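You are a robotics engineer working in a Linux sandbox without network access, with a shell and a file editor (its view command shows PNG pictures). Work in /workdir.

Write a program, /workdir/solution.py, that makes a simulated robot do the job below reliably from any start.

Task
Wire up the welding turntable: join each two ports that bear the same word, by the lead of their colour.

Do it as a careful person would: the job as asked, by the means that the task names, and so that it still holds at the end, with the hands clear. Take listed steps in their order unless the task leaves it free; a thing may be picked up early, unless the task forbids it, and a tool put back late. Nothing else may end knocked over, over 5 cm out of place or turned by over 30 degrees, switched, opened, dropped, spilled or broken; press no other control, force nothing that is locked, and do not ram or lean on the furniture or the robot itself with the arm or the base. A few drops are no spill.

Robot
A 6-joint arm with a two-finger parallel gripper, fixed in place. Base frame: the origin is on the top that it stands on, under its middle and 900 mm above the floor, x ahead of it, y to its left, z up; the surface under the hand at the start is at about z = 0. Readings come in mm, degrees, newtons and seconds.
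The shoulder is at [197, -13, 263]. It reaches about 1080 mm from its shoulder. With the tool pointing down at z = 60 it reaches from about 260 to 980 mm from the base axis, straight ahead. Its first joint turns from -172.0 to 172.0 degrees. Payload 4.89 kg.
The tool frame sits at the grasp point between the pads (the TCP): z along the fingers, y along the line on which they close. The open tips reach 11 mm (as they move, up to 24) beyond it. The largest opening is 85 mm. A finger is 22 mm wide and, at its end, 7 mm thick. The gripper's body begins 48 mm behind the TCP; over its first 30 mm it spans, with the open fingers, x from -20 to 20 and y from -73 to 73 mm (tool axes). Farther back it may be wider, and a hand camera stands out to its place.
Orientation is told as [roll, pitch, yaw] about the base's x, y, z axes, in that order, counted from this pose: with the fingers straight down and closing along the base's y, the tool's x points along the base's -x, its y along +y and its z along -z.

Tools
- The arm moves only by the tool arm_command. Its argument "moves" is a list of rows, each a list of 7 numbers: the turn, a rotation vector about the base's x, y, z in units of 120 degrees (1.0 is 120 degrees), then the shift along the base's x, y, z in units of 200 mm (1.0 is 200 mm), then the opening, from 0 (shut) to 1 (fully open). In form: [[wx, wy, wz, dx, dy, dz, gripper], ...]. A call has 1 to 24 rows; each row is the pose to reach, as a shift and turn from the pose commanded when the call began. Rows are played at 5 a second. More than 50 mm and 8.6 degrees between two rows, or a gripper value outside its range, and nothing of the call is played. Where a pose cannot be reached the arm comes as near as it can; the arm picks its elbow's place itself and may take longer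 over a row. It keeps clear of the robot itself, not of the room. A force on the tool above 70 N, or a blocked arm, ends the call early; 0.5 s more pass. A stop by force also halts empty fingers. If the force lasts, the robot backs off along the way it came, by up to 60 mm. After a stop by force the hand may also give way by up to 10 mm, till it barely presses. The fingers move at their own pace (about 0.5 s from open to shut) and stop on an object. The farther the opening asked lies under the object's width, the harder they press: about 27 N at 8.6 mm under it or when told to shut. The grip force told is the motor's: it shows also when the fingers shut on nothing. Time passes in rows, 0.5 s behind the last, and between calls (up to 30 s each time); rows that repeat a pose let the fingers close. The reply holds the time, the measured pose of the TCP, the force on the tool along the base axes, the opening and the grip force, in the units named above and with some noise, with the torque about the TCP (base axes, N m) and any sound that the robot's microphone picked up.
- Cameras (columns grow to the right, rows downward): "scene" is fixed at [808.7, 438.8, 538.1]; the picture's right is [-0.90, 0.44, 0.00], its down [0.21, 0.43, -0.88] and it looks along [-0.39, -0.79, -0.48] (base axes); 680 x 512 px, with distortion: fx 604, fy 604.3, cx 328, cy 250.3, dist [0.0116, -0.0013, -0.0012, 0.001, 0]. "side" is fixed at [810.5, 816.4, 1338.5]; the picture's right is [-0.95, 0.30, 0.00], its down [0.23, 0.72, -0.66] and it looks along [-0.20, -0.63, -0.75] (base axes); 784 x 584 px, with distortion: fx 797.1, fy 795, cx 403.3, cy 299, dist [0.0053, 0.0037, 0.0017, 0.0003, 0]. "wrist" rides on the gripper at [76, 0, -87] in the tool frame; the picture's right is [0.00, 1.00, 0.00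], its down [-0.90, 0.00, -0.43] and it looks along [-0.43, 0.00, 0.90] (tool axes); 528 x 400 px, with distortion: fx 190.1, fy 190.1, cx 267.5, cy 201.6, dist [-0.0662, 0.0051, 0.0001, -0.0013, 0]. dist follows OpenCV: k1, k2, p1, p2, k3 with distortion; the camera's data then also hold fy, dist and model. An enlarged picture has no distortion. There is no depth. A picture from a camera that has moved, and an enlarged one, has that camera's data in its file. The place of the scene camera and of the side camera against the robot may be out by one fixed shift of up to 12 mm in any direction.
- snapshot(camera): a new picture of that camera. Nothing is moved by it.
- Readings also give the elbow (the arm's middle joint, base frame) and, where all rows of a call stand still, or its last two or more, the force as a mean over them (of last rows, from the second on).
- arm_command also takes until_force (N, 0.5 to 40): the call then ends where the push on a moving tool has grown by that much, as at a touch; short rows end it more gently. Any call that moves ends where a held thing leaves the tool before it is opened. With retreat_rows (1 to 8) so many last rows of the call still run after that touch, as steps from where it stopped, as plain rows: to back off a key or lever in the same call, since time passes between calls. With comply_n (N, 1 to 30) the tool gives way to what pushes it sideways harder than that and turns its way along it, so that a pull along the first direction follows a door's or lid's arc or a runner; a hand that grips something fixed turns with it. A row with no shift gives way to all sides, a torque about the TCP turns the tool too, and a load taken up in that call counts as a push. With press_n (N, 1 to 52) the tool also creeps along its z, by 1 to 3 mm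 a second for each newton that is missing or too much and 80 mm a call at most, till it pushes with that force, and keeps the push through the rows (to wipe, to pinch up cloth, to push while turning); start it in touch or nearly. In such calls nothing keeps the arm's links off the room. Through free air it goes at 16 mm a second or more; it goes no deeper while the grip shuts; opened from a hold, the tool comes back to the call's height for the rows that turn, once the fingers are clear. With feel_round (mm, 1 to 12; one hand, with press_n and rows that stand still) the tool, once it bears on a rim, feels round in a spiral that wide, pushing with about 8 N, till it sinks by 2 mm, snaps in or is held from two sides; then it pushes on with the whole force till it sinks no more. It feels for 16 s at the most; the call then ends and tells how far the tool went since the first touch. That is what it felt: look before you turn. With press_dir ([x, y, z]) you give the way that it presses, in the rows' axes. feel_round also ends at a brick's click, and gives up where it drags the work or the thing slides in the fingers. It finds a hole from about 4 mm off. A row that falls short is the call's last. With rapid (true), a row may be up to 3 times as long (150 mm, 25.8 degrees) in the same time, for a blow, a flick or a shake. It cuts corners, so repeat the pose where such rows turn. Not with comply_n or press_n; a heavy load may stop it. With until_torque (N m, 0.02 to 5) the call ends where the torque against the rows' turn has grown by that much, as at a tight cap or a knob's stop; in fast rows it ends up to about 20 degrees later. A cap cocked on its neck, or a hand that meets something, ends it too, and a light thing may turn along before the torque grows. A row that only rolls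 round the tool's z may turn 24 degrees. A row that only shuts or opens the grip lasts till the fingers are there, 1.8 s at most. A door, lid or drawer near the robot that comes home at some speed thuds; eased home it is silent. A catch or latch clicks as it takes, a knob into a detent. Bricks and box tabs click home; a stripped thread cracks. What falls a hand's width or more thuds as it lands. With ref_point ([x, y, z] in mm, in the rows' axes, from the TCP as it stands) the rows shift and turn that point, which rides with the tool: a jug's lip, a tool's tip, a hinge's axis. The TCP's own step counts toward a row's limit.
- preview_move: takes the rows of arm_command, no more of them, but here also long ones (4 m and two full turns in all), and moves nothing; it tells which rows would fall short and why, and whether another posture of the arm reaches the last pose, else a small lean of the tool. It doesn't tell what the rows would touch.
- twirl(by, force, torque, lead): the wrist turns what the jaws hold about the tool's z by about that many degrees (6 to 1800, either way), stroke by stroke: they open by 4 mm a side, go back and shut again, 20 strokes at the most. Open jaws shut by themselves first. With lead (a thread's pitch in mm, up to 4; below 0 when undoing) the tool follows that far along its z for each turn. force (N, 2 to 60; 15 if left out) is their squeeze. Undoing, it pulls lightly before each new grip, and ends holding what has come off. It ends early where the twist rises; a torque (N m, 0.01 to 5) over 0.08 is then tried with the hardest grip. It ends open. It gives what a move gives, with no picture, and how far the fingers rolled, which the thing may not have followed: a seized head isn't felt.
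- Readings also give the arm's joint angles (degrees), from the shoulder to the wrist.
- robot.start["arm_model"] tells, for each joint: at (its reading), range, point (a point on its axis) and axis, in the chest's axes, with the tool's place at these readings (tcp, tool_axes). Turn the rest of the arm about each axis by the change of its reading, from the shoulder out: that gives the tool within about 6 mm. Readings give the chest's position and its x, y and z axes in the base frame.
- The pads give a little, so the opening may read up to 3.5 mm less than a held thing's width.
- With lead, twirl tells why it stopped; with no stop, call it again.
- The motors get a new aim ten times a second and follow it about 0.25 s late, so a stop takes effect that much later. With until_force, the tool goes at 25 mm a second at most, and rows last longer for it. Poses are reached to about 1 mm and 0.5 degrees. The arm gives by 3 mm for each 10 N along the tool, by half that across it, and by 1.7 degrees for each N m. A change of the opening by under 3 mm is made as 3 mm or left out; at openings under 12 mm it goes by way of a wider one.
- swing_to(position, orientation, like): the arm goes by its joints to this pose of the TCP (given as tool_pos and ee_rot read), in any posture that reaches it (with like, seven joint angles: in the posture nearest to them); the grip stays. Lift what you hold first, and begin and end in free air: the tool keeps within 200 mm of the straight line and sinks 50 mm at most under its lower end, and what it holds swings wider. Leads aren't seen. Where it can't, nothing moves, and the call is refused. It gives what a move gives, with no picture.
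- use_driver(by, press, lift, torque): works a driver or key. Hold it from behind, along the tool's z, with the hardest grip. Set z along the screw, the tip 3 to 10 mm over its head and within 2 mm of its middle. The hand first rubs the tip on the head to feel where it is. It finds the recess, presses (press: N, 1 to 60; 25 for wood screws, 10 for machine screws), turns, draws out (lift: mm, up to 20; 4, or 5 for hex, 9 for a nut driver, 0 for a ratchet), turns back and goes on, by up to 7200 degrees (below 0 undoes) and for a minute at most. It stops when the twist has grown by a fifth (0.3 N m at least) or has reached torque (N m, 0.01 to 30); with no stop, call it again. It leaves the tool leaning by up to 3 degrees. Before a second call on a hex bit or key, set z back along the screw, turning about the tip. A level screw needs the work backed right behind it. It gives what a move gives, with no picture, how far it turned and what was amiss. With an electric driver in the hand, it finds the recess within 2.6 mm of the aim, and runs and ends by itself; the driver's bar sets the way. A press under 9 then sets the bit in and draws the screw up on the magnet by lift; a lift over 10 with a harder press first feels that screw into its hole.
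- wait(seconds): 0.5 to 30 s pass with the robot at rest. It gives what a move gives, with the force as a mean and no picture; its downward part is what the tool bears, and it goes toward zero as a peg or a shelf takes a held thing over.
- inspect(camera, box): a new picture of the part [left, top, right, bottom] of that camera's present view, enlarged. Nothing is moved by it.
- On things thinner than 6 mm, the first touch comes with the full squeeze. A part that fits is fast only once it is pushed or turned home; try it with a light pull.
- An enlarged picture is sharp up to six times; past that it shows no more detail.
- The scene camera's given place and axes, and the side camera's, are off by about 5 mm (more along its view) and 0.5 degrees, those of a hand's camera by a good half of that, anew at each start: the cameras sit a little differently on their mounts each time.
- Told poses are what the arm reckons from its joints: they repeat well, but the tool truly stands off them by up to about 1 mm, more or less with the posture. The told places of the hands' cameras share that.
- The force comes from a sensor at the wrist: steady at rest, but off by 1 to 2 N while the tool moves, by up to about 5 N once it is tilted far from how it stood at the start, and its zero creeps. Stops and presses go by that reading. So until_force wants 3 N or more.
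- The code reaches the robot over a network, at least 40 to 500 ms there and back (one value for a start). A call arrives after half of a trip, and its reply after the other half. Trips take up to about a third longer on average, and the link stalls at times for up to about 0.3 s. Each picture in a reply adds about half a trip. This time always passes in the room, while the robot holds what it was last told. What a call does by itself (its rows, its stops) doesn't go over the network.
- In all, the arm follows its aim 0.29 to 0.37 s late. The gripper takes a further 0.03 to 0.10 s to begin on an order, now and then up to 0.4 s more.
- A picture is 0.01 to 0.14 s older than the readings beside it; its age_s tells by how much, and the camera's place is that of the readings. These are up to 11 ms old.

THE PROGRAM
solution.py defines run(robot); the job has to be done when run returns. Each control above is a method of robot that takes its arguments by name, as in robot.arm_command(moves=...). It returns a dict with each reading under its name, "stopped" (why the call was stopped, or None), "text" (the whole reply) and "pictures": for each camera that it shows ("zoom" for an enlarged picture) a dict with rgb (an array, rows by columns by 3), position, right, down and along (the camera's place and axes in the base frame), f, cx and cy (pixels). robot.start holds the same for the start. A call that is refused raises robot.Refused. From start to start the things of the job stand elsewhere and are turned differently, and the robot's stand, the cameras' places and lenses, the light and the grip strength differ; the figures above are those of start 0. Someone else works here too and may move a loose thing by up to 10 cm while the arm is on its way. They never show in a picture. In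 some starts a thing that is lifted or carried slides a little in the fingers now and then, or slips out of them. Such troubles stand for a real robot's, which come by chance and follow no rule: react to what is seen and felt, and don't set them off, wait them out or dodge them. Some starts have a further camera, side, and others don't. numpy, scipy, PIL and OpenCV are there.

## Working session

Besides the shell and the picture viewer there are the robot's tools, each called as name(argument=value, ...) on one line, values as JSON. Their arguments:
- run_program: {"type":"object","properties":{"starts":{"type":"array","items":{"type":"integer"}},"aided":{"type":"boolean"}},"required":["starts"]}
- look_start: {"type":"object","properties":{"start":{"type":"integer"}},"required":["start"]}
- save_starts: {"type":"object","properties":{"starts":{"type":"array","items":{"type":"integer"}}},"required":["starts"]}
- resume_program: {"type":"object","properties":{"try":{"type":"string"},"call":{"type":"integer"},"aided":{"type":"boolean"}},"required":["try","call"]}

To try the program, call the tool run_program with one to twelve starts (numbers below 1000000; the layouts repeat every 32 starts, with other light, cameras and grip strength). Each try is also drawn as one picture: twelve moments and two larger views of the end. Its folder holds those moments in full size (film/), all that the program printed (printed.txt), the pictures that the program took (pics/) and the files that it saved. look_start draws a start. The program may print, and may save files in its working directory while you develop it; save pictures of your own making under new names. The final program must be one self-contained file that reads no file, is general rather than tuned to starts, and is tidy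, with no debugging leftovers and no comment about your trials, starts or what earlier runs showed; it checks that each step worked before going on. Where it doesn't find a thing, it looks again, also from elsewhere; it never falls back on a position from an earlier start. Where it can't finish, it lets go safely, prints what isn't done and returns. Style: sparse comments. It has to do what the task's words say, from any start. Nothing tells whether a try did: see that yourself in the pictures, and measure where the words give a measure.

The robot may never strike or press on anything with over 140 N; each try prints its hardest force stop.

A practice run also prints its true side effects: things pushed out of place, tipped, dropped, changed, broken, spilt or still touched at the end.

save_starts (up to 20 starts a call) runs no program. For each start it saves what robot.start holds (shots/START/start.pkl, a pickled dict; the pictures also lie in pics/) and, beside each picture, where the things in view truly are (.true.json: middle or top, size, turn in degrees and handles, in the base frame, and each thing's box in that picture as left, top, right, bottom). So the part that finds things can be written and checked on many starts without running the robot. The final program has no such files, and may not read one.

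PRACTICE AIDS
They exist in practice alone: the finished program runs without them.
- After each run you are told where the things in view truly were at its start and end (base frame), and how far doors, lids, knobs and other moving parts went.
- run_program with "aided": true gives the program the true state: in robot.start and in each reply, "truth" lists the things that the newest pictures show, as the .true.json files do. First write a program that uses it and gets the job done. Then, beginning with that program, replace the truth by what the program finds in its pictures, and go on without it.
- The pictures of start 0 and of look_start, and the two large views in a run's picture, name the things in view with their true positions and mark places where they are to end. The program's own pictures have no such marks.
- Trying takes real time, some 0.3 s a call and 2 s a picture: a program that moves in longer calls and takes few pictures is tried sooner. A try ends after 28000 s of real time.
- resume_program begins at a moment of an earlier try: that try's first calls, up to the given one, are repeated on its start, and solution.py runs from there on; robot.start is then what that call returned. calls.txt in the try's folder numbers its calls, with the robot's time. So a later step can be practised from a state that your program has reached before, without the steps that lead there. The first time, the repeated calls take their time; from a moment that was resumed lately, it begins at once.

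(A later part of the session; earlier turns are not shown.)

run_program(starts=[1,2,4,7,10,11,18,19,22,24,25,27])

```text
start 1: the program ran to its end; ended at 548 s after 276 calls; force stops 0; side effects: none; picture: runs/013_start1/film.png
truly, at the start (base frame, mm): red lead middle [498.0, -68.0, 3.0]; red plug middle [623.0, -195.0, 7.0], turned -136.0 degrees; red plug middle [373.0, 60.0, 7.0], turned -136.0 degrees; yellow lead middle [478.0, -220.0, 3.0]; yellow plug middle [621.0, -343.0, 7.0], turned -131.0 degrees; yellow plug middle [335.0, -96.0, 7.0], turned -131.0 degrees; blue lead middle [594.0, -76.0, 3.0]; blue plug middle [728.0, -210.0, 7.0], turned -135.0 degrees; blue plug middle [460.0, 57.0, 7.0], turned -135.0 degrees; green lead middle [573.0, -202.0, 3.0]; green plug middle [709.0, -334.0, 7.0], turned -134.0 degrees; green plug middle [437.0, -71.0, 7.0], turned -134.0 degrees; hammer middle [198.0, -368.0, 16.0], turned -45.0 degrees
truly, at the end (base frame, mm): red lead middle [633.0, -301.0, 28.0]; red plug middle [630.0, -425.0, 40.0], turned 136.0 degrees; red plug middle [516.0, -312.0, 40.0], turned -45.0 degrees; yellow lead middle [584.0, -248.0, 25.0]; yellow plug middle [561.0, -371.0, 40.0], turned 136.0 degrees; yellow plug middle [475.0, -286.0, 40.0], turned -44.0 degrees; blue lead middle [450.0, -110.0, 28.0]; blue plug middle [407.0, -218.0, 40.0], turned 135.0 degrees; blue plug middle [349.0, -160.0, 40.0], turned -45.0 degrees; green lead middle [429.0, -110.0, 28.0]; green plug middle [441.0, -252.0, 40.0], turned 135.0 degrees; green plug middle [293.0, -103.0, 40.0], turned -45.0 degrees; vice jaw middle [333.0, 220.0, 70.0], slid to 0.0 (shut 0.0, open 80.0); vice screw bar middle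 [385.0, 272.0, 46.0], turned to -0.0 degrees (shut 0.0, open 200.0); right workbench drawer middle [372.0, -82.0, -122.0], slid to 0.0 (shut 0.0, open 415.0)
truly, parts that move: right workbench drawer slides from 0 (shut) to 415 (open) mm: 0 at the start, 0 to 0 on the way, 0 at the end; vice jaw slides from 0 (shut) to 80 (open) mm: 0 at the start, 0 to 0 on the way, 0 at the end; vice screw bar turns from 0 (shut) to 200 (open) degrees: -0 at the start, -0 to -0 on the way, -0 at the end; left workbench drawer slides from 0 (shut) to 415 (open) mm: 0 at the start, 0 to 0 on the way, 0 at the end
setbacks {} presses 0 gaps -1.25 -0.25

start 2: the program ran to its end; ended at 570 s after 277 calls; force stops 0; side effects: none; picture: runs/013_start2/film.png
truly, at the start (base frame, mm): red lead middle [511.0, -56.0, 3.0]; red plug middle [627.0, -192.0, 7.0], turned -139.0 degrees; red plug middle [395.0, 80.0, 7.0], turned -139.0 degrees; yellow lead middle [466.0, -226.0, 3.0]; yellow plug middle [586.0, -371.0, 7.0], turned -141.0 degrees; yellow plug middle [346.0, -79.0, 7.0], turned -141.0 degrees; blue lead middle [644.0, -160.0, 3.0]; blue plug middle [758.0, -312.0, 7.0], turned -143.0 degrees; blue plug middle [531.0, -10.0, 7.0], turned -143.0 degrees; green lead middle [544.0, -168.0, 3.0]; green plug middle [666.0, -313.0, 7.0], turned -140.0 degrees; green plug middle [422.0, -23.0, 7.0], turned -140.0 degrees; hammer middle [198.0, -368.0, 16.0], turned -45.0 degrees
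truly, at the end (base frame, mm): red lead middle [633.0, -301.0, 29.0]; red plug middle [630.0, -425.0, 40.0], turned 135.0 degrees; red plug middle [516.0, -312.0, 40.0], turned -45.0 degrees; yellow lead middle [583.0, -246.0, 26.0]; yellow plug middle [561.0, -371.0, 40.0], turned 135.0 degrees; yellow plug middle [475.0, -286.0, 40.0], turned -45.0 degrees; blue lead middle [450.0, -110.0, 28.0]; blue plug middle [407.0, -218.0, 40.0], turned 135.0 degrees; blue plug middle [349.0, -160.0, 40.0], turned -45.0 degrees; green lead middle [429.0, -110.0, 28.0]; green plug middle [441.0, -252.0, 40.0], turned 136.0 degrees; green plug middle [293.0, -103.0, 40.0], turned -45.0 degrees; vice jaw middle [333.0, 220.0, 70.0], slid to 0.0 (shut 0.0, open 80.0); vice screw bar middle [385.0, 272.0, 46.0], turned to -0.0 degrees (shut 0.0, open 200.0); right workbench drawer middle [372.0, -82.0, -122.0], slid to 0.0 (shut 0.0, open 415.0)
truly, parts that move: right workbench drawer slides from 0 (shut) to 415 (open) mm: 0 at the start, 0 to 0 on the way, 0 at the end; left workbench drawer slides from 0 (shut) to 415 (open) mm: 0 at the start, 0 to 0 on the way, 0 at the end; vice jaw slides from 0 (shut) to 80 (open) mm: 0 at the start, 0 to 0 on the way, 0 at the end; vice screw bar turns from 0 (shut) to 200 (open) degrees: -0 at the start, -0 to -0 on the way, -0 at the end
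setbacks {} presses 0 gaps -1.5 -0.25

start 4: the program ran to its end; ended at 595 s after 280 calls; force stops 0; side effects: none; picture: runs/013_start4/film.png
truly, at the start (base frame, mm): red lead middle [518.0, -87.0, 3.0]; red plug middle [646.0, -212.0, 7.0], turned -134.0 degrees; red plug middle [391.0, 38.0, 7.0], turned -134.0 degrees; yellow lead middle [489.0, -233.0, 3.0]; yellow plug middle [604.0, -384.0, 7.0], turned -143.0 degrees; yellow plug middle [375.0, -83.0, 7.0], turned -143.0 degrees; blue lead middle [622.0, -158.0, 3.0]; blue plug middle [751.0, -296.0, 7.0], turned -137.0 degrees; blue plug middle [492.0, -20.0, 7.0], turned -137.0 degrees; green lead middle [581.0, -238.0, 3.0]; green plug middle [687.0, -395.0, 7.0], turned -146.0 degrees; green plug middle [475.0, -82.0, 7.0], turned -146.0 degrees; vice screw bar middle [385.0, 272.0, 46.0], turned to -0.0 degrees (shut 0.0, open 200.0); vice jaw middle [332.0, 219.0, 70.0], slid to 0.0 (shut 0.0, open 80.0)
truly, at the end (base frame, mm): red lead middle [633.0, -301.0, 33.0]; red plug middle [629.0, -425.0, 40.0], turned 134.0 degrees; red plug middle [516.0, -312.0, 40.0], turned -45.0 degrees; yellow lead middle [594.0, -261.0, 30.0]; yellow plug middle [561.0, -371.0, 40.0], turned 135.0 degrees; yellow plug middle [475.0, -286.0, 40.0], turned -44.0 degrees; blue lead middle [450.0, -110.0, 28.0]; blue plug middle [407.0, -218.0, 40.0], turned 135.0 degrees; blue plug middle [349.0, -160.0, 40.0], turned -45.0 degrees; green lead middle [429.0, -111.0, 28.0]; green plug middle [441.0, -252.0, 40.0], turned 136.0 degrees; green plug middle [292.0, -103.0, 40.0], turned -45.0 degrees; fresh filter middle [836.0, -436.0, 43.0], turned 135.0 degrees; brass wing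 nut middle [799.0, -611.0, 91.0], turned 135.0 degrees; intake cowl middle [858.0, -670.0, 162.0], turned 135.0 degrees; extractor housing middle [858.0, -670.0, 96.0], turned 135.0 degrees
truly, parts that move: vice screw bar turns from 0 (shut) to 200 (open) degrees: -0 at the start, -0 to -0 on the way, -0 at the end; vice jaw slides from 0 (shut) to 80 (open) mm: 0 at the start, 0 to 0 on the way, 0 at the end; right workbench drawer slides from 0 (shut) to 415 (open) mm: 0 at the start, 0 to 0 on the way, 0 at the end; left workbench drawer slides from 0 (shut) to 415 (open) mm: 0 at the start, 0 to 0 on the way, 0 at the end
setbacks {} presses 0 gaps -1.25 0.5

start 7: the program ran to its end; ended at 535 s after 274 calls; force stops 0; side effects: none; picture: runs/013_start7/film.png
truly, at the start (base frame, mm): red lead middle [655.0, -205.0, 3.0]; red plug middle [773.0, -338.0, 7.0], turned -138.0 degrees; red plug middle [536.0, -71.0, 7.0], turned -138.0 degrees; yellow lead middle [441.0, -144.0, 3.0]; yellow plug middle [538.0, -306.0, 7.0], turned -149.0 degrees; yellow plug middle [344.0, 19.0, 7.0], turned -149.0 degrees; blue lead middle [620.0, -131.0, 3.0]; blue plug middle [755.0, -263.0, 7.0], turned -134.0 degrees; blue plug middle [485.0, 2.0, 7.0], turned -134.0 degrees; green lead middle [581.0, -247.0, 3.0]; green plug middle [702.0, -392.0, 7.0], turned -140.0 degrees; green plug middle [459.0, -103.0, 7.0], turned -140.0 degrees; hammer middle [198.0, -368.0, 16.0], turned -45.0 degrees
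truly, at the end (base frame, mm): red lead middle [633.0, -301.0, 29.0]; red plug middle [630.0, -425.0, 40.0], turned 136.0 degrees; red plug middle [516.0, -312.0, 40.0], turned -45.0 degrees; yellow lead middle [586.0, -249.0, 26.0]; yellow plug middle [561.0, -371.0, 40.0], turned 135.0 degrees; yellow plug middle [475.0, -285.0, 40.0], turned -45.0 degrees; blue lead middle [450.0, -110.0, 28.0]; blue plug middle [407.0, -218.0, 40.0], turned 135.0 degrees; blue plug middle [349.0, -160.0, 40.0], turned -45.0 degrees; green lead middle [429.0, -110.0, 28.0]; green plug middle [441.0, -252.0, 40.0], turned 135.0 degrees; green plug middle [293.0, -103.0, 40.0], turned -45.0 degrees; fresh filter middle [837.0, -436.0, 43.0], turned 135.0 degrees; brass wing nut middle [799.0, -611.0, 91.0], turned 135.0 degrees; intake cowl middle [858.0, -669.0, 162.0], turned 135.0 degrees; extractor housing middle [858.0, -669.0, 96.0], turned 135.0 degrees
truly, parts that move: right workbench drawer slides from 0 (shut) to 415 (open) mm: 0 at the start, 0 to 0 on the way, 0 at the end; left workbench drawer slides from 0 (shut) to 415 (open) mm: 0 at the start, 0 to 0 on the way, 0 at the end; vice jaw slides from 0 (shut) to 80 (open) mm: 0 at the start, 0 to 0 on the way, 0 at the end; vice screw bar turns from 0 (shut) to 200 (open) degrees: -0 at the start, -0 to -0 on the way, -0 at the end
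setbacks {} presses 0 gaps -1.0 -0.25

start 10: the program ran to its end; ended at 690 s after 308 calls; force stops 0; side effects: none; picture: runs/013_start10/film.png
truly, at the start (base frame, mm): red lead middle [657.0, -199.0, 3.0]; red plug middle [790.0, -319.0, 7.0], turned -132.0 degrees; red plug middle [524.0, -79.0, 7.0], turned -132.0 degrees; yellow lead middle [431.0, -153.0, 5.0]; yellow plug middle [579.0, -270.0, 8.0], turned -136.0 degrees; yellow plug middle [282.0, -37.0, 7.0], turned -128.0 degrees; blue lead middle [557.0, -66.0, 3.0]; blue plug middle [700.0, -189.0, 7.0], turned -131.0 degrees; blue plug middle [414.0, 58.0, 7.0], turned -131.0 degrees; green lead middle [529.0, -240.0, 3.0]; green plug middle [627.0, -402.0, 7.0], turned -149.0 degrees; green plug middle [431.0, -79.0, 7.0], turned -149.0 degrees; hammer middle [198.0, -368.0, 16.0], turned -45.0 degrees
truly, at the end (base frame, mm): red lead middle [633.0, -301.0, 29.0]; red plug middle [630.0, -425.0, 40.0], turned 136.0 degrees; red plug middle [516.0, -312.0, 40.0], turned -44.0 degrees; yellow lead middle [595.0, -259.0, 24.0]; yellow plug middle [561.0, -371.0, 40.0], turned 135.0 degrees; yellow plug middle [475.0, -286.0, 40.0], turned 135.0 degrees; blue lead middle [450.0, -110.0, 28.0]; blue plug middle [407.0, -218.0, 40.0], turned 135.0 degrees; blue plug middle [349.0, -160.0, 40.0], turned -44.0 degrees; green lead middle [428.0, -110.0, 28.0]; green plug middle [441.0, -252.0, 40.0], turned 135.0 degrees; green plug middle [293.0, -103.0, 40.0], turned -45.0 degrees; fresh filter middle [837.0, -436.0, 43.0], turned 135.0 degrees; brass wing nut middle [799.0, -611.0, 91.0], turned 135.0 degrees; intake cowl middle [858.0, -669.0, 162.0], turned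 135.0 degrees; extractor housing middle [858.0, -669.0, 96.0], turned 135.0 degrees
truly, parts that move: right workbench drawer slides from 0 (shut) to 415 (open) mm: 0 at the start, 0 to 0 on the way, 0 at the end; left workbench drawer slides from 0 (shut) to 415 (open) mm: 0 at the start, 0 to 0 on the way, 0 at the end; vice jaw slides from 0 (shut) to 80 (open) mm: 0 at the start, 0 to 0 on the way, 0 at the end; vice screw bar turns from 0 (shut) to 200 (open) degrees: -0 at the start, -0 to -0 on the way, -0 at the end
setbacks {('yellow', 1): 1, ('green', 0): 1} presses 0 gaps -1.0 0.75

start 11: the program ran to its end; ended at 631 s after 276 calls; force stops 0; side effects: none; picture: runs/013_start11/film.png
truly, at the start (base frame, mm): red lead middle [560.0, 291.0, 3.0]; red plug middle [739.0, 283.0, 7.0], turned -93.0 degrees; red plug middle [382.0, 299.0, 7.0], turned -93.0 degrees; yellow lead middle [559.0, 209.0, 3.0]; yellow plug middle [748.0, 215.0, 7.0], turned -88.0 degrees; yellow plug middle [370.0, 204.0, 7.0], turned -88.0 degrees; blue lead middle [385.0, 356.0, 3.0]; blue plug middle [574.0, 349.0, 7.0], turned -92.0 degrees; blue plug middle [196.0, 364.0, 7.0], turned -92.0 degrees; green lead middle [365.0, 224.0, 3.0]; green plug middle [548.0, 271.0, 7.0], turned -76.0 degrees; green plug middle [181.0, 178.0, 7.0], turned -76.0 degrees; vice jaw middle [30.0, 390.0, 70.0], slid to 0.0 (shut 0.0, open 80.0); vice screw bar middle [30.0, 465.0, 46.0], turned to -0.0 degrees (shut 0.0, open 200.0)
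truly, at the end (base frame, mm): red lead middle [610.0, 235.0, 32.0]; red plug middle [696.0, 144.0, 40.0], turned -179.0 degrees; red plug middle [536.0, 144.0, 40.0], turned 0.0 degrees; yellow lead middle [505.0, 211.0, 34.0]; yellow plug middle [609.0, 134.0, 40.0], turned -179.0 degrees; yellow plug middle [488.0, 134.0, 40.0], turned 2.0 degrees; blue lead middle [346.0, 240.0, 27.0]; blue plug middle [392.0, 134.0, 40.0], turned 179.0 degrees; blue plug middle [310.0, 134.0, 40.0], turned 1.0 degrees; green lead middle [338.0, 224.0, 28.0]; green plug middle [440.0, 134.0, 40.0], turned 180.0 degrees; green plug middle [230.0, 134.0, 40.0], turned 0.0 degrees; fresh filter middle [850.0, 283.0, 43.0], turned 180.0 degrees; brass wing nut middle [947.0, 133.0, 91.0], turned -180.0 degrees; intake cowl middle [1030.0, 133.0, 162.0], turned 180.0 degrees; extractor housing middle [1030.0, 133.0, 96.0], turned 180.0 degrees
truly, parts that move: vice jaw slides from 0 (shut) to 80 (open) mm: 0 at the start, 0 to 0 on the way, 0 at the end; vice screw bar turns from 0 (shut) to 200 (open) degrees: -0 at the start, -0 to -0 on the way, -0 at the end; right workbench drawer slides from 0 (shut) to 415 (open) mm: 0 at the start, 0 to 0 on the way, 0 at the end; left workbench drawer slides from 0 (shut) to 415 (open) mm: 0 at the start, 0 to 0 on the way, 0 at the end
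setbacks {} presses 0 gaps -1.75 -1.0

start 18: the program ran to its end; ended at 679 s after 346 calls; force stops 0; side effects: none; picture: runs/013_start18/film.png
truly, at the start (base frame, mm): red lead middle [497.0, 302.0, 3.0]; red plug middle [676.0, 303.0, 7.0], turned -90.0 degrees; red plug middle [318.0, 301.0, 7.0], turned -90.0 degrees; yellow lead middle [453.0, 191.0, 3.0]; yellow plug middle [642.0, 195.0, 7.0], turned -89.0 degrees; yellow plug middle [264.0, 188.0, 7.0], turned -89.0 degrees; blue lead middle [503.0, 354.0, 3.0]; blue plug middle [691.0, 364.0, 7.0], turned -87.0 degrees; blue plug middle [314.0, 345.0, 7.0], turned -87.0 degrees; green lead middle [349.0, 160.0, 3.0]; green plug middle [537.0, 145.0, 7.0], turned -95.0 degrees; green plug middle [160.0, 175.0, 7.0], turned -95.0 degrees
truly, at the end (base frame, mm): red lead middle [611.0, 234.0, 28.0]; red plug middle [696.0, 144.0, 40.0], turned -180.0 degrees; red plug middle [536.0, 144.0, 40.0], turned 0.0 degrees; yellow lead middle [540.0, 236.0, 24.0]; yellow plug middle [609.0, 134.0, 40.0], turned -179.0 degrees; yellow plug middle [488.0, 134.0, 40.0], turned 2.0 degrees; blue lead middle [345.0, 241.0, 30.0]; blue plug middle [392.0, 134.0, 40.0], turned -179.0 degrees; blue plug middle [310.0, 134.0, 40.0], turned 1.0 degrees; green lead middle [336.0, 226.0, 28.0]; green plug middle [440.0, 134.0, 40.0], turned 180.0 degrees; green plug middle [230.0, 134.0, 40.0], turned 180.0 degrees; fresh filter middle [850.0, 283.0, 43.0], turned 180.0 degrees; brass wing nut middle [947.0, 133.0, 91.0], turned 180.0 degrees; intake cowl middle [1030.0, 133.0, 162.0], turned 180.0 degrees
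truly, parts that move: right workbench drawer slides from 0 (shut) to 415 (open) mm: 0 at the start, 0 to 0 on the way, 0 at the end; vice jaw slides from 0 (shut) to 80 (open) mm: 0 at the start, 0 to 0 on the way, 0 at the end; vice screw bar turns from 0 (shut) to 200 (open) degrees: -0 at the start, -0 to -0 on the way, -0 at the end; left workbench drawer slides from 0 (shut) to 415 (open) mm: 0 at the start, 0 to 0 on the way, 0 at the end
setbacks {('green', 0): 3, ('green', 1): 1} presses 0 gaps -1.0 0.25

start 19: the program ran to its end; ended at 669 s after 321 calls; force stops 1, the hardest at 70 N; side effects: none; picture: runs/013_start19/film.png
truly, at the start (base frame, mm): red lead middle [648.0, 220.0, 4.0]; red plug middle [823.0, 257.0, 7.0], turned -81.0 degrees; red plug middle [477.0, 168.0, 12.0], turned -62.0 degrees; yellow lead middle [545.0, 169.0, 3.0]; yellow plug middle [734.0, 179.0, 7.0], turned -89.0 degrees; yellow plug middle [356.0, 160.0, 7.0], turned -88.0 degrees; blue lead middle [466.0, 333.0, 3.0]; blue plug middle [655.0, 339.0, 7.0], turned -88.0 degrees; blue plug middle [277.0, 326.0, 7.0], turned -88.0 degrees; green lead middle [439.0, 242.0, 3.0]; green plug middle [628.0, 247.0, 7.0], turned -88.0 degrees; green plug middle [250.0, 236.0, 7.0], turned -88.0 degrees; hammer middle [400.0, -120.0, 16.0], turned 0.0 degrees
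truly, at the end (base frame, mm): red lead middle [651.0, 226.0, 21.0]; red plug middle [746.0, 144.0, 40.0], turned -179.0 degrees; red plug middle [586.0, 144.0, 40.0], turned 0.0 degrees; yellow lead middle [614.0, 235.0, 23.0]; yellow plug middle [659.0, 134.0, 40.0], turned -180.0 degrees; yellow plug middle [538.0, 134.0, 40.0], turned 0.0 degrees; blue lead middle [396.0, 240.0, 27.0]; blue plug middle [442.0, 134.0, 40.0], turned 180.0 degrees; blue plug middle [360.0, 134.0, 40.0], turned 1.0 degrees; green lead middle [381.0, 225.0, 27.0]; green plug middle [490.0, 134.0, 40.0], turned -178.0 degrees; green plug middle [280.0, 134.0, 40.0], turned 0.0 degrees; fresh filter middle [900.0, 283.0, 43.0], turned 180.0 degrees; brass wing nut middle [997.0, 133.0, 91.0], turned 180.0 degrees; intake cowl middle [1080.0, 133.0, 162.0], turned 180.0 degrees; extractor housing middle [1080.0, 133.0, 96.0], turned 180.0 degrees
truly, parts that move: right workbench drawer slides from 0 (shut) to 415 (open) mm: 0 at the start, 0 to 0 on the way, 0 at the end; left workbench drawer slides from 0 (shut) to 415 (open) mm: 0 at the start, 0 to 0 on the way, 0 at the end; vice jaw slides from 0 (shut) to 80 (open) mm: 0 at the start, 0 to 0 on the way, 0 at the end; vice screw bar turns from 0 (shut) to 200 (open) degrees: -0 at the start, -0 to -0 on the way, -0 at the end
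setbacks {('yellow', 1): 3} presses 0 gaps -1.25 0.0

start 22: the program ran to its end; ended at 644 s after 300 calls; force stops 0; side effects: none; picture: runs/013_start22/film.png
truly, at the start (base frame, mm): red lead middle [597.0, -176.0, 3.0]; red plug middle [720.0, -305.0, 7.0], turned -136.0 degrees; red plug middle [473.0, -47.0, 7.0], turned -136.0 degrees; yellow lead middle [440.0, -146.0, 3.0]; yellow plug middle [577.0, -277.0, 7.0], turned -134.0 degrees; yellow plug middle [304.0, -15.0, 7.0], turned -134.0 degrees; blue lead middle [595.0, -75.0, 3.0]; blue plug middle [726.0, -212.0, 7.0], turned -136.0 degrees; blue plug middle [464.0, 61.0, 7.0], turned -136.0 degrees; green lead middle [481.0, -247.0, 3.0]; green plug middle [623.0, -373.0, 7.0], turned -132.0 degrees; green plug middle [340.0, -122.0, 7.0], turned -132.0 degrees; hammer middle [198.0, -368.0, 16.0], turned -45.0 degrees
truly, at the end (base frame, mm): red lead middle [633.0, -301.0, 29.0]; red plug middle [630.0, -425.0, 40.0], turned 136.0 degrees; red plug middle [516.0, -312.0, 40.0], turned -44.0 degrees; yellow lead middle [582.0, -246.0, 26.0]; yellow plug middle [561.0, -371.0, 40.0], turned 135.0 degrees; yellow plug middle [475.0, -285.0, 40.0], turned -45.0 degrees; blue lead middle [450.0, -110.0, 26.0]; blue plug middle [407.0, -218.0, 40.0], turned 135.0 degrees; blue plug middle [349.0, -160.0, 40.0], turned -44.0 degrees; green lead middle [427.0, -113.0, 21.0]; green plug middle [441.0, -252.0, 40.0], turned 135.0 degrees; green plug middle [293.0, -103.0, 40.0], turned -45.0 degrees; fresh filter middle [837.0, -436.0, 43.0], turned 135.0 degrees; brass wing nut middle [799.0, -611.0, 91.0], turned 135.0 degrees; intake cowl middle [858.0, -669.0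, 162.0], turned 135.0 degrees; extractor housing middle [858.0, -669.0, 96.0], turned 135.0 degrees
truly, parts that move: right workbench drawer slides from 0 (shut) to 415 (open) mm: 0 at the start, 0 to 0 on the way, 0 at the end; left workbench drawer slides from 0 (shut) to 415 (open) mm: 0 at the start, 0 to 0 on the way, 0 at the end; vice jaw slides from 0 (shut) to 80 (open) mm: 0 at the start, 0 to 0 on the way, 0 at the end; vice screw bar turns from 0 (shut) to 200 (open) degrees: -0 at the start, -0 to -0 on the way, -0 at the end
setbacks {('green', 0): 1} presses 0 gaps -1.0 0.25

start 24: the program ran to its end; ended at 640 s after 311 calls; force stops 0; side effects: none; picture: runs/013_start24/film.png
truly, at the start (base frame, mm): red lead middle [551.0, -126.0, 3.0]; red plug middle [677.0, -253.0, 7.0], turned -135.0 degrees; red plug middle [424.0, 0.0, 7.0], turned -135.0 degrees; yellow lead middle [489.0, -229.0, 3.0]; yellow plug middle [630.0, -355.0, 7.0], turned -132.0 degrees; yellow plug middle [349.0, -103.0, 7.0], turned -132.0 degrees; blue lead middle [620.0, -109.0, 3.0]; blue plug middle [754.0, -242.0, 7.0], turned -135.0 degrees; blue plug middle [485.0, 24.0, 7.0], turned -135.0 degrees; green lead middle [542.0, -313.0, 3.0]; green plug middle [669.0, -454.0, 7.0], turned -138.0 degrees; green plug middle [416.0, -173.0, 7.0], turned -138.0 degrees; hammer middle [198.0, -368.0, 16.0], turned -45.0 degrees; ear defenders middle [587.0, -757.0, 41.0], turned -135.0 degrees; brass wing nut middle [799.0, -611.0, 91.0], turned 135.0 degrees
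truly, at the end (base frame, mm): red lead middle [633.0, -301.0, 28.0]; red plug middle [630.0, -425.0, 40.0], turned 136.0 degrees; red plug middle [516.0, -312.0, 40.0], turned -45.0 degrees; yellow lead middle [587.0, -250.0, 25.0]; yellow plug middle [561.0, -371.0, 40.0], turned 135.0 degrees; yellow plug middle [475.0, -286.0, 40.0], turned -45.0 degrees; blue lead middle [450.0, -110.0, 28.0]; blue plug middle [407.0, -218.0, 40.0], turned 135.0 degrees; blue plug middle [349.0, -160.0, 40.0], turned -44.0 degrees; green lead middle [428.0, -110.0, 27.0]; green plug middle [441.0, -252.0, 40.0], turned 135.0 degrees; green plug middle [293.0, -103.0, 40.0], turned -45.0 degrees; fresh filter middle [837.0, -436.0, 43.0], turned 135.0 degrees; brass wing nut middle [799.0, -611.0, 91.0], turned 135.0 degrees; intake cowl middle [858.0, -669.0, 162.0], turned 135.0 degrees; extractor housing middle [858.0, -669.0, 96.0], turned 135.0 degrees
truly, parts that move: right workbench drawer slides from 0 (shut) to 415 (open) mm: 0 at the start, 0 to 0 on the way, 0 at the end; left workbench drawer slides from 0 (shut) to 415 (open) mm: 0 at the start, 0 to 0 on the way, 0 at the end; vice jaw slides from 0 (shut) to 80 (open) mm: 0 at the start, 0 to 0 on the way, 0 at the end; vice screw bar turns from 0 (shut) to 200 (open) degrees: -0 at the start, -0 to -0 on the way, -0 at the end
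setbacks {('green', 0): 1, ('green', 1): 1} presses 0 gaps -2.0 -0.5

start 25: the program ran to its end; ended at 663 s after 317 calls; force stops 0; side effects: none; picture: runs/013_start25/film.png
truly, at the start (base frame, mm): red lead middle [537.0, 301.0, 3.0]; red plug middle [716.0, 304.0, 7.0], turned -89.0 degrees; red plug middle [359.0, 298.0, 7.0], turned -89.0 degrees; yellow lead middle [608.0, 184.0, 3.0]; yellow plug middle [797.0, 178.0, 7.0], turned -95.0 degrees; yellow plug middle [420.0, 174.0, 7.0], turned -84.0 degrees; blue lead middle [426.0, 321.0, 3.0]; blue plug middle [614.0, 342.0, 7.0], turned -84.0 degrees; blue plug middle [238.0, 300.0, 7.0], turned -84.0 degrees; green lead middle [459.0, 220.0, 3.0]; green plug middle [647.0, 233.0, 7.0], turned -91.0 degrees; green plug middle [273.0, 189.0, 7.0], turned -80.0 degrees; hammer middle [400.0, -120.0, 16.0], turned 0.0 degrees
truly, at the end (base frame, mm): red lead middle [660.0, 234.0, 28.0]; red plug middle [746.0, 144.0, 40.0], turned -179.0 degrees; red plug middle [586.0, 144.0, 40.0], turned 0.0 degrees; yellow lead middle [592.0, 238.0, 26.0]; yellow plug middle [659.0, 134.0, 40.0], turned -179.0 degrees; yellow plug middle [538.0, 134.0, 40.0], turned 0.0 degrees; blue lead middle [395.0, 241.0, 27.0]; blue plug middle [442.0, 134.0, 40.0], turned -180.0 degrees; blue plug middle [360.0, 134.0, 40.0], turned 0.0 degrees; green lead middle [380.0, 225.0, 28.0]; green plug middle [490.0, 134.0, 40.0], turned -179.0 degrees; green plug middle [280.0, 134.0, 40.0], turned 0.0 degrees; fresh filter middle [900.0, 283.0, 43.0], turned 180.0 degrees; brass wing nut middle [997.0, 133.0, 91.0], turned -180.0 degrees; intake cowl middle [1080.0, 133.0, 162.0], turned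 180.0 degrees; extractor housing middle [1080.0, 133.0, 96.0], turned 180.0 degrees
truly, parts that move: right workbench drawer slides from 0 (shut) to 415 (open) mm: 0 at the start, 0 to 0 on the way, 0 at the end; vice jaw slides from 0 (shut) to 80 (open) mm: 0 at the start, 0 to 0 on the way, 0 at the end; vice screw bar turns from 0 (shut) to 200 (open) degrees: -0 at the start, -0 to -0 on the way, -0 at the end; left workbench drawer slides from 0 (shut) to 415 (open) mm: 0 at the start, 0 to 0 on the way, 0 at the end
setbacks {('red', 1): 1, ('green', 0): 1} presses 0 gaps -1.0 0.25

start 27: the program crashed; ended at 348 s after 165 calls; force stops 0; side effects: spin yellow lead a is still touched; picture: runs/013_start27/film.png
truly, at the start (base frame, mm): red lead middle [571.0, -299.0, 5.0]; red plug middle [716.0, -402.0, 7.0], turned -128.0 degrees; red plug middle [415.0, -215.0, 12.0], turned -114.0 degrees; yellow lead middle [492.0, -249.0, 3.0]; yellow plug middle [611.0, -395.0, 7.0], turned -140.0 degrees; yellow plug middle [371.0, -104.0, 7.0], turned -137.0 degrees; blue lead middle [542.0, -86.0, 3.0]; blue plug middle [683.0, -212.0, 7.0], turned -132.0 degrees; blue plug middle [401.0, 40.0, 7.0], turned -132.0 degrees; green lead middle [540.0, -168.0, 3.0]; green plug middle [672.0, -303.0, 7.0], turned -136.0 degrees; green plug middle [409.0, -32.0, 7.0], turned -136.0 degrees; hammer middle [198.0, -368.0, 16.0], turned -45.0 degrees; fresh filter middle [837.0, -436.0, 43.0], turned 135.0 degrees
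truly, at the end (base frame, mm): red lead middle [637.0, -316.0, 60.0]; red plug middle [631.0, -425.0, 41.0], turned 127.0 degrees; red plug middle [517.0, -313.0, 40.0], turned -47.0 degrees; yellow lead middle [612.0, -268.0, 47.0]; yellow plug middle [710.0, -405.0, 78.0], turned -155.0 degrees; yellow plug middle [475.0, -286.0, 40.0], turned -45.0 degrees; blue lead middle [542.0, -86.0, 3.0]; blue plug middle [683.0, -212.0, 7.0], turned -132.0 degrees; blue plug middle [401.0, 40.0, 7.0], turned -132.0 degrees; green lead middle [540.0, -168.0, 3.0]; green plug middle [672.0, -303.0, 7.0], turned -136.0 degrees; green plug middle [409.0, -32.0, 7.0], turned -136.0 degrees; fresh filter middle [837.0, -436.0, 43.0], turned 135.0 degrees; brass wing nut middle [799.0, -611.0, 91.0], turned 135.0 degrees; left workbench drawer middle [837.0, -547.0, -122.0], slid to 0.0 (shut 0.0, open 415.0); intake cowl middle [858.0, -669.0, 162.0], turned 135.0 degrees
truly, parts that move: right workbench drawer slides from 0 (shut) to 415 (open) mm: 0 at the start, 0 to 0 on the way, 0 at the end; left workbench drawer slides from 0 (shut) to 415 (open) mm: 0 at the start, 0 to 0 on the way, 0 at the end; vice jaw slides from 0 (shut) to 80 (open) mm: 0 at the start, 0 to 0 on the way, 0 at the end; vice screw bar turns from 0 (shut) to 200 (open) degrees: -0 at the start, -0 to -0 on the way, -0 at the end
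lution.py")["run"](Robot())
  File "solution.py", line 1265, in run
    job.wire_up()
    ~~~~~~~~~~~^^
  File "solution.py", line 1253, in wire_up
    if not self.step():
           ~~~~~~~~~^^
  File "solution.py", line 1245, in step
    if grasp is None or not self.plug_in(colour, end, plug, grasp):
                            ~~~~~~~~~~~~^^^^^^^^^^^^^^^^^^^^^^^^^^
  File "solution.py", line 1222, in plug_in
    held = self.measure_held(colour, grasp.held)
  File "solution.py", line 957, in measure_held
    plug, share = best_fit(view, colour, [(tool @ held, 1.5), *guesses], (4, 1, 2, 8, 6, 1.5), 0.72, tool)
                  ~~~~~~~~^^^^^^^^^^^^^^^^^^^^^^^^^^^^^^^^^^^^^^^^^^^^^^^^^^^^^^^^^^^^^^^^^^^^^^^^^^^^^^^^
  File "solution.py", line 361, in best_fit
    fits.append(fit_plug(view, colour, guess @ nudge([0, 0, 0, roll, 0, 0]), slack, reach, tool))
                ~~~~~~~~^^^^^^^^^^^^^^^^^^^^^^^^^^^^^^^^^^^^^^^^^^^^^^^^^^^^^^^^^^^^^^^^^^^^^^^^
  File "solution.py", line 343, in fit_plug
    points, normals, targets, weights, outline = edge_matches(
                                                 ~~~~~~~~~~~~^
        view, colour, guess @ nudge(change), reach, tool)
        ^^^^^^^^^^^^^^^^^^^^^^^^^^^^^^^^^^^^^^^^^^^^^^^^^
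  File "solution.py", line 313, in edge_matches
    smooth = sum(view.sample(pixels[:, None] + steps[:, None] * normals[:, None]
             ~~~^^^^^^^^^^^^^^^^^^^^^^^^^^^^^^^^^^^^^^^^^^^^^^^^^^^^^^^^^^^^^^^^
                             + k * (normals[:, None, ::-1] * (1, -1))) for k in (-2, -1, 0, 1, 2)) / 5
                             ^^^^^^^^^^^^^^^^^^^^^^^^^^^^^^^^^^^^^^^^^^^^^^^^^^^^^^^^^^^^^^^^^^^^^
  File "solution.py", line 313, in <genexpr>
    smooth = sum(view.sample(pixels[:, None] + steps[:, None] * normals[:, None]
                 ~~~~~~~~~~~^^^^^^^^^^^^^^^^^^^^^^^^^^^^^^^^^^^^^^^^^^^^^^^^^^^^
                             + k * (normals[:, None, ::-1] * (1, -1))) for k in (-2, -1, 0, 1, 2)) / 5
                             ^^^^^^^^^^^^^^^^^^^^^^^^^^^^^^^^^^^^^^^^^
  File "solution.py", line 133, in sample
    return cv2.remap(self.rgb, pixels.astype(np.float32), None, cv2.INTER_LINEAR,
           ~~~~~~~~~^^^^^^^^^^^^^^^^^^^^^^^^^^^^^^^^^^^^^^^^^^^^^^^^^^^^^^^^^^^^^
                     borderMode=cv2.BORDER_REPLICATE)
                     ^^^^^^^^^^^^^^^^^^^^^^^^^^^^^^^^
cv2.error: OpenCV(4.12.0) /io/opencv/modules/imgproc/src/imgwarp.cpp:1703: error: (-215:Assertion failed) !_map1.empty() in function 'remap'
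```

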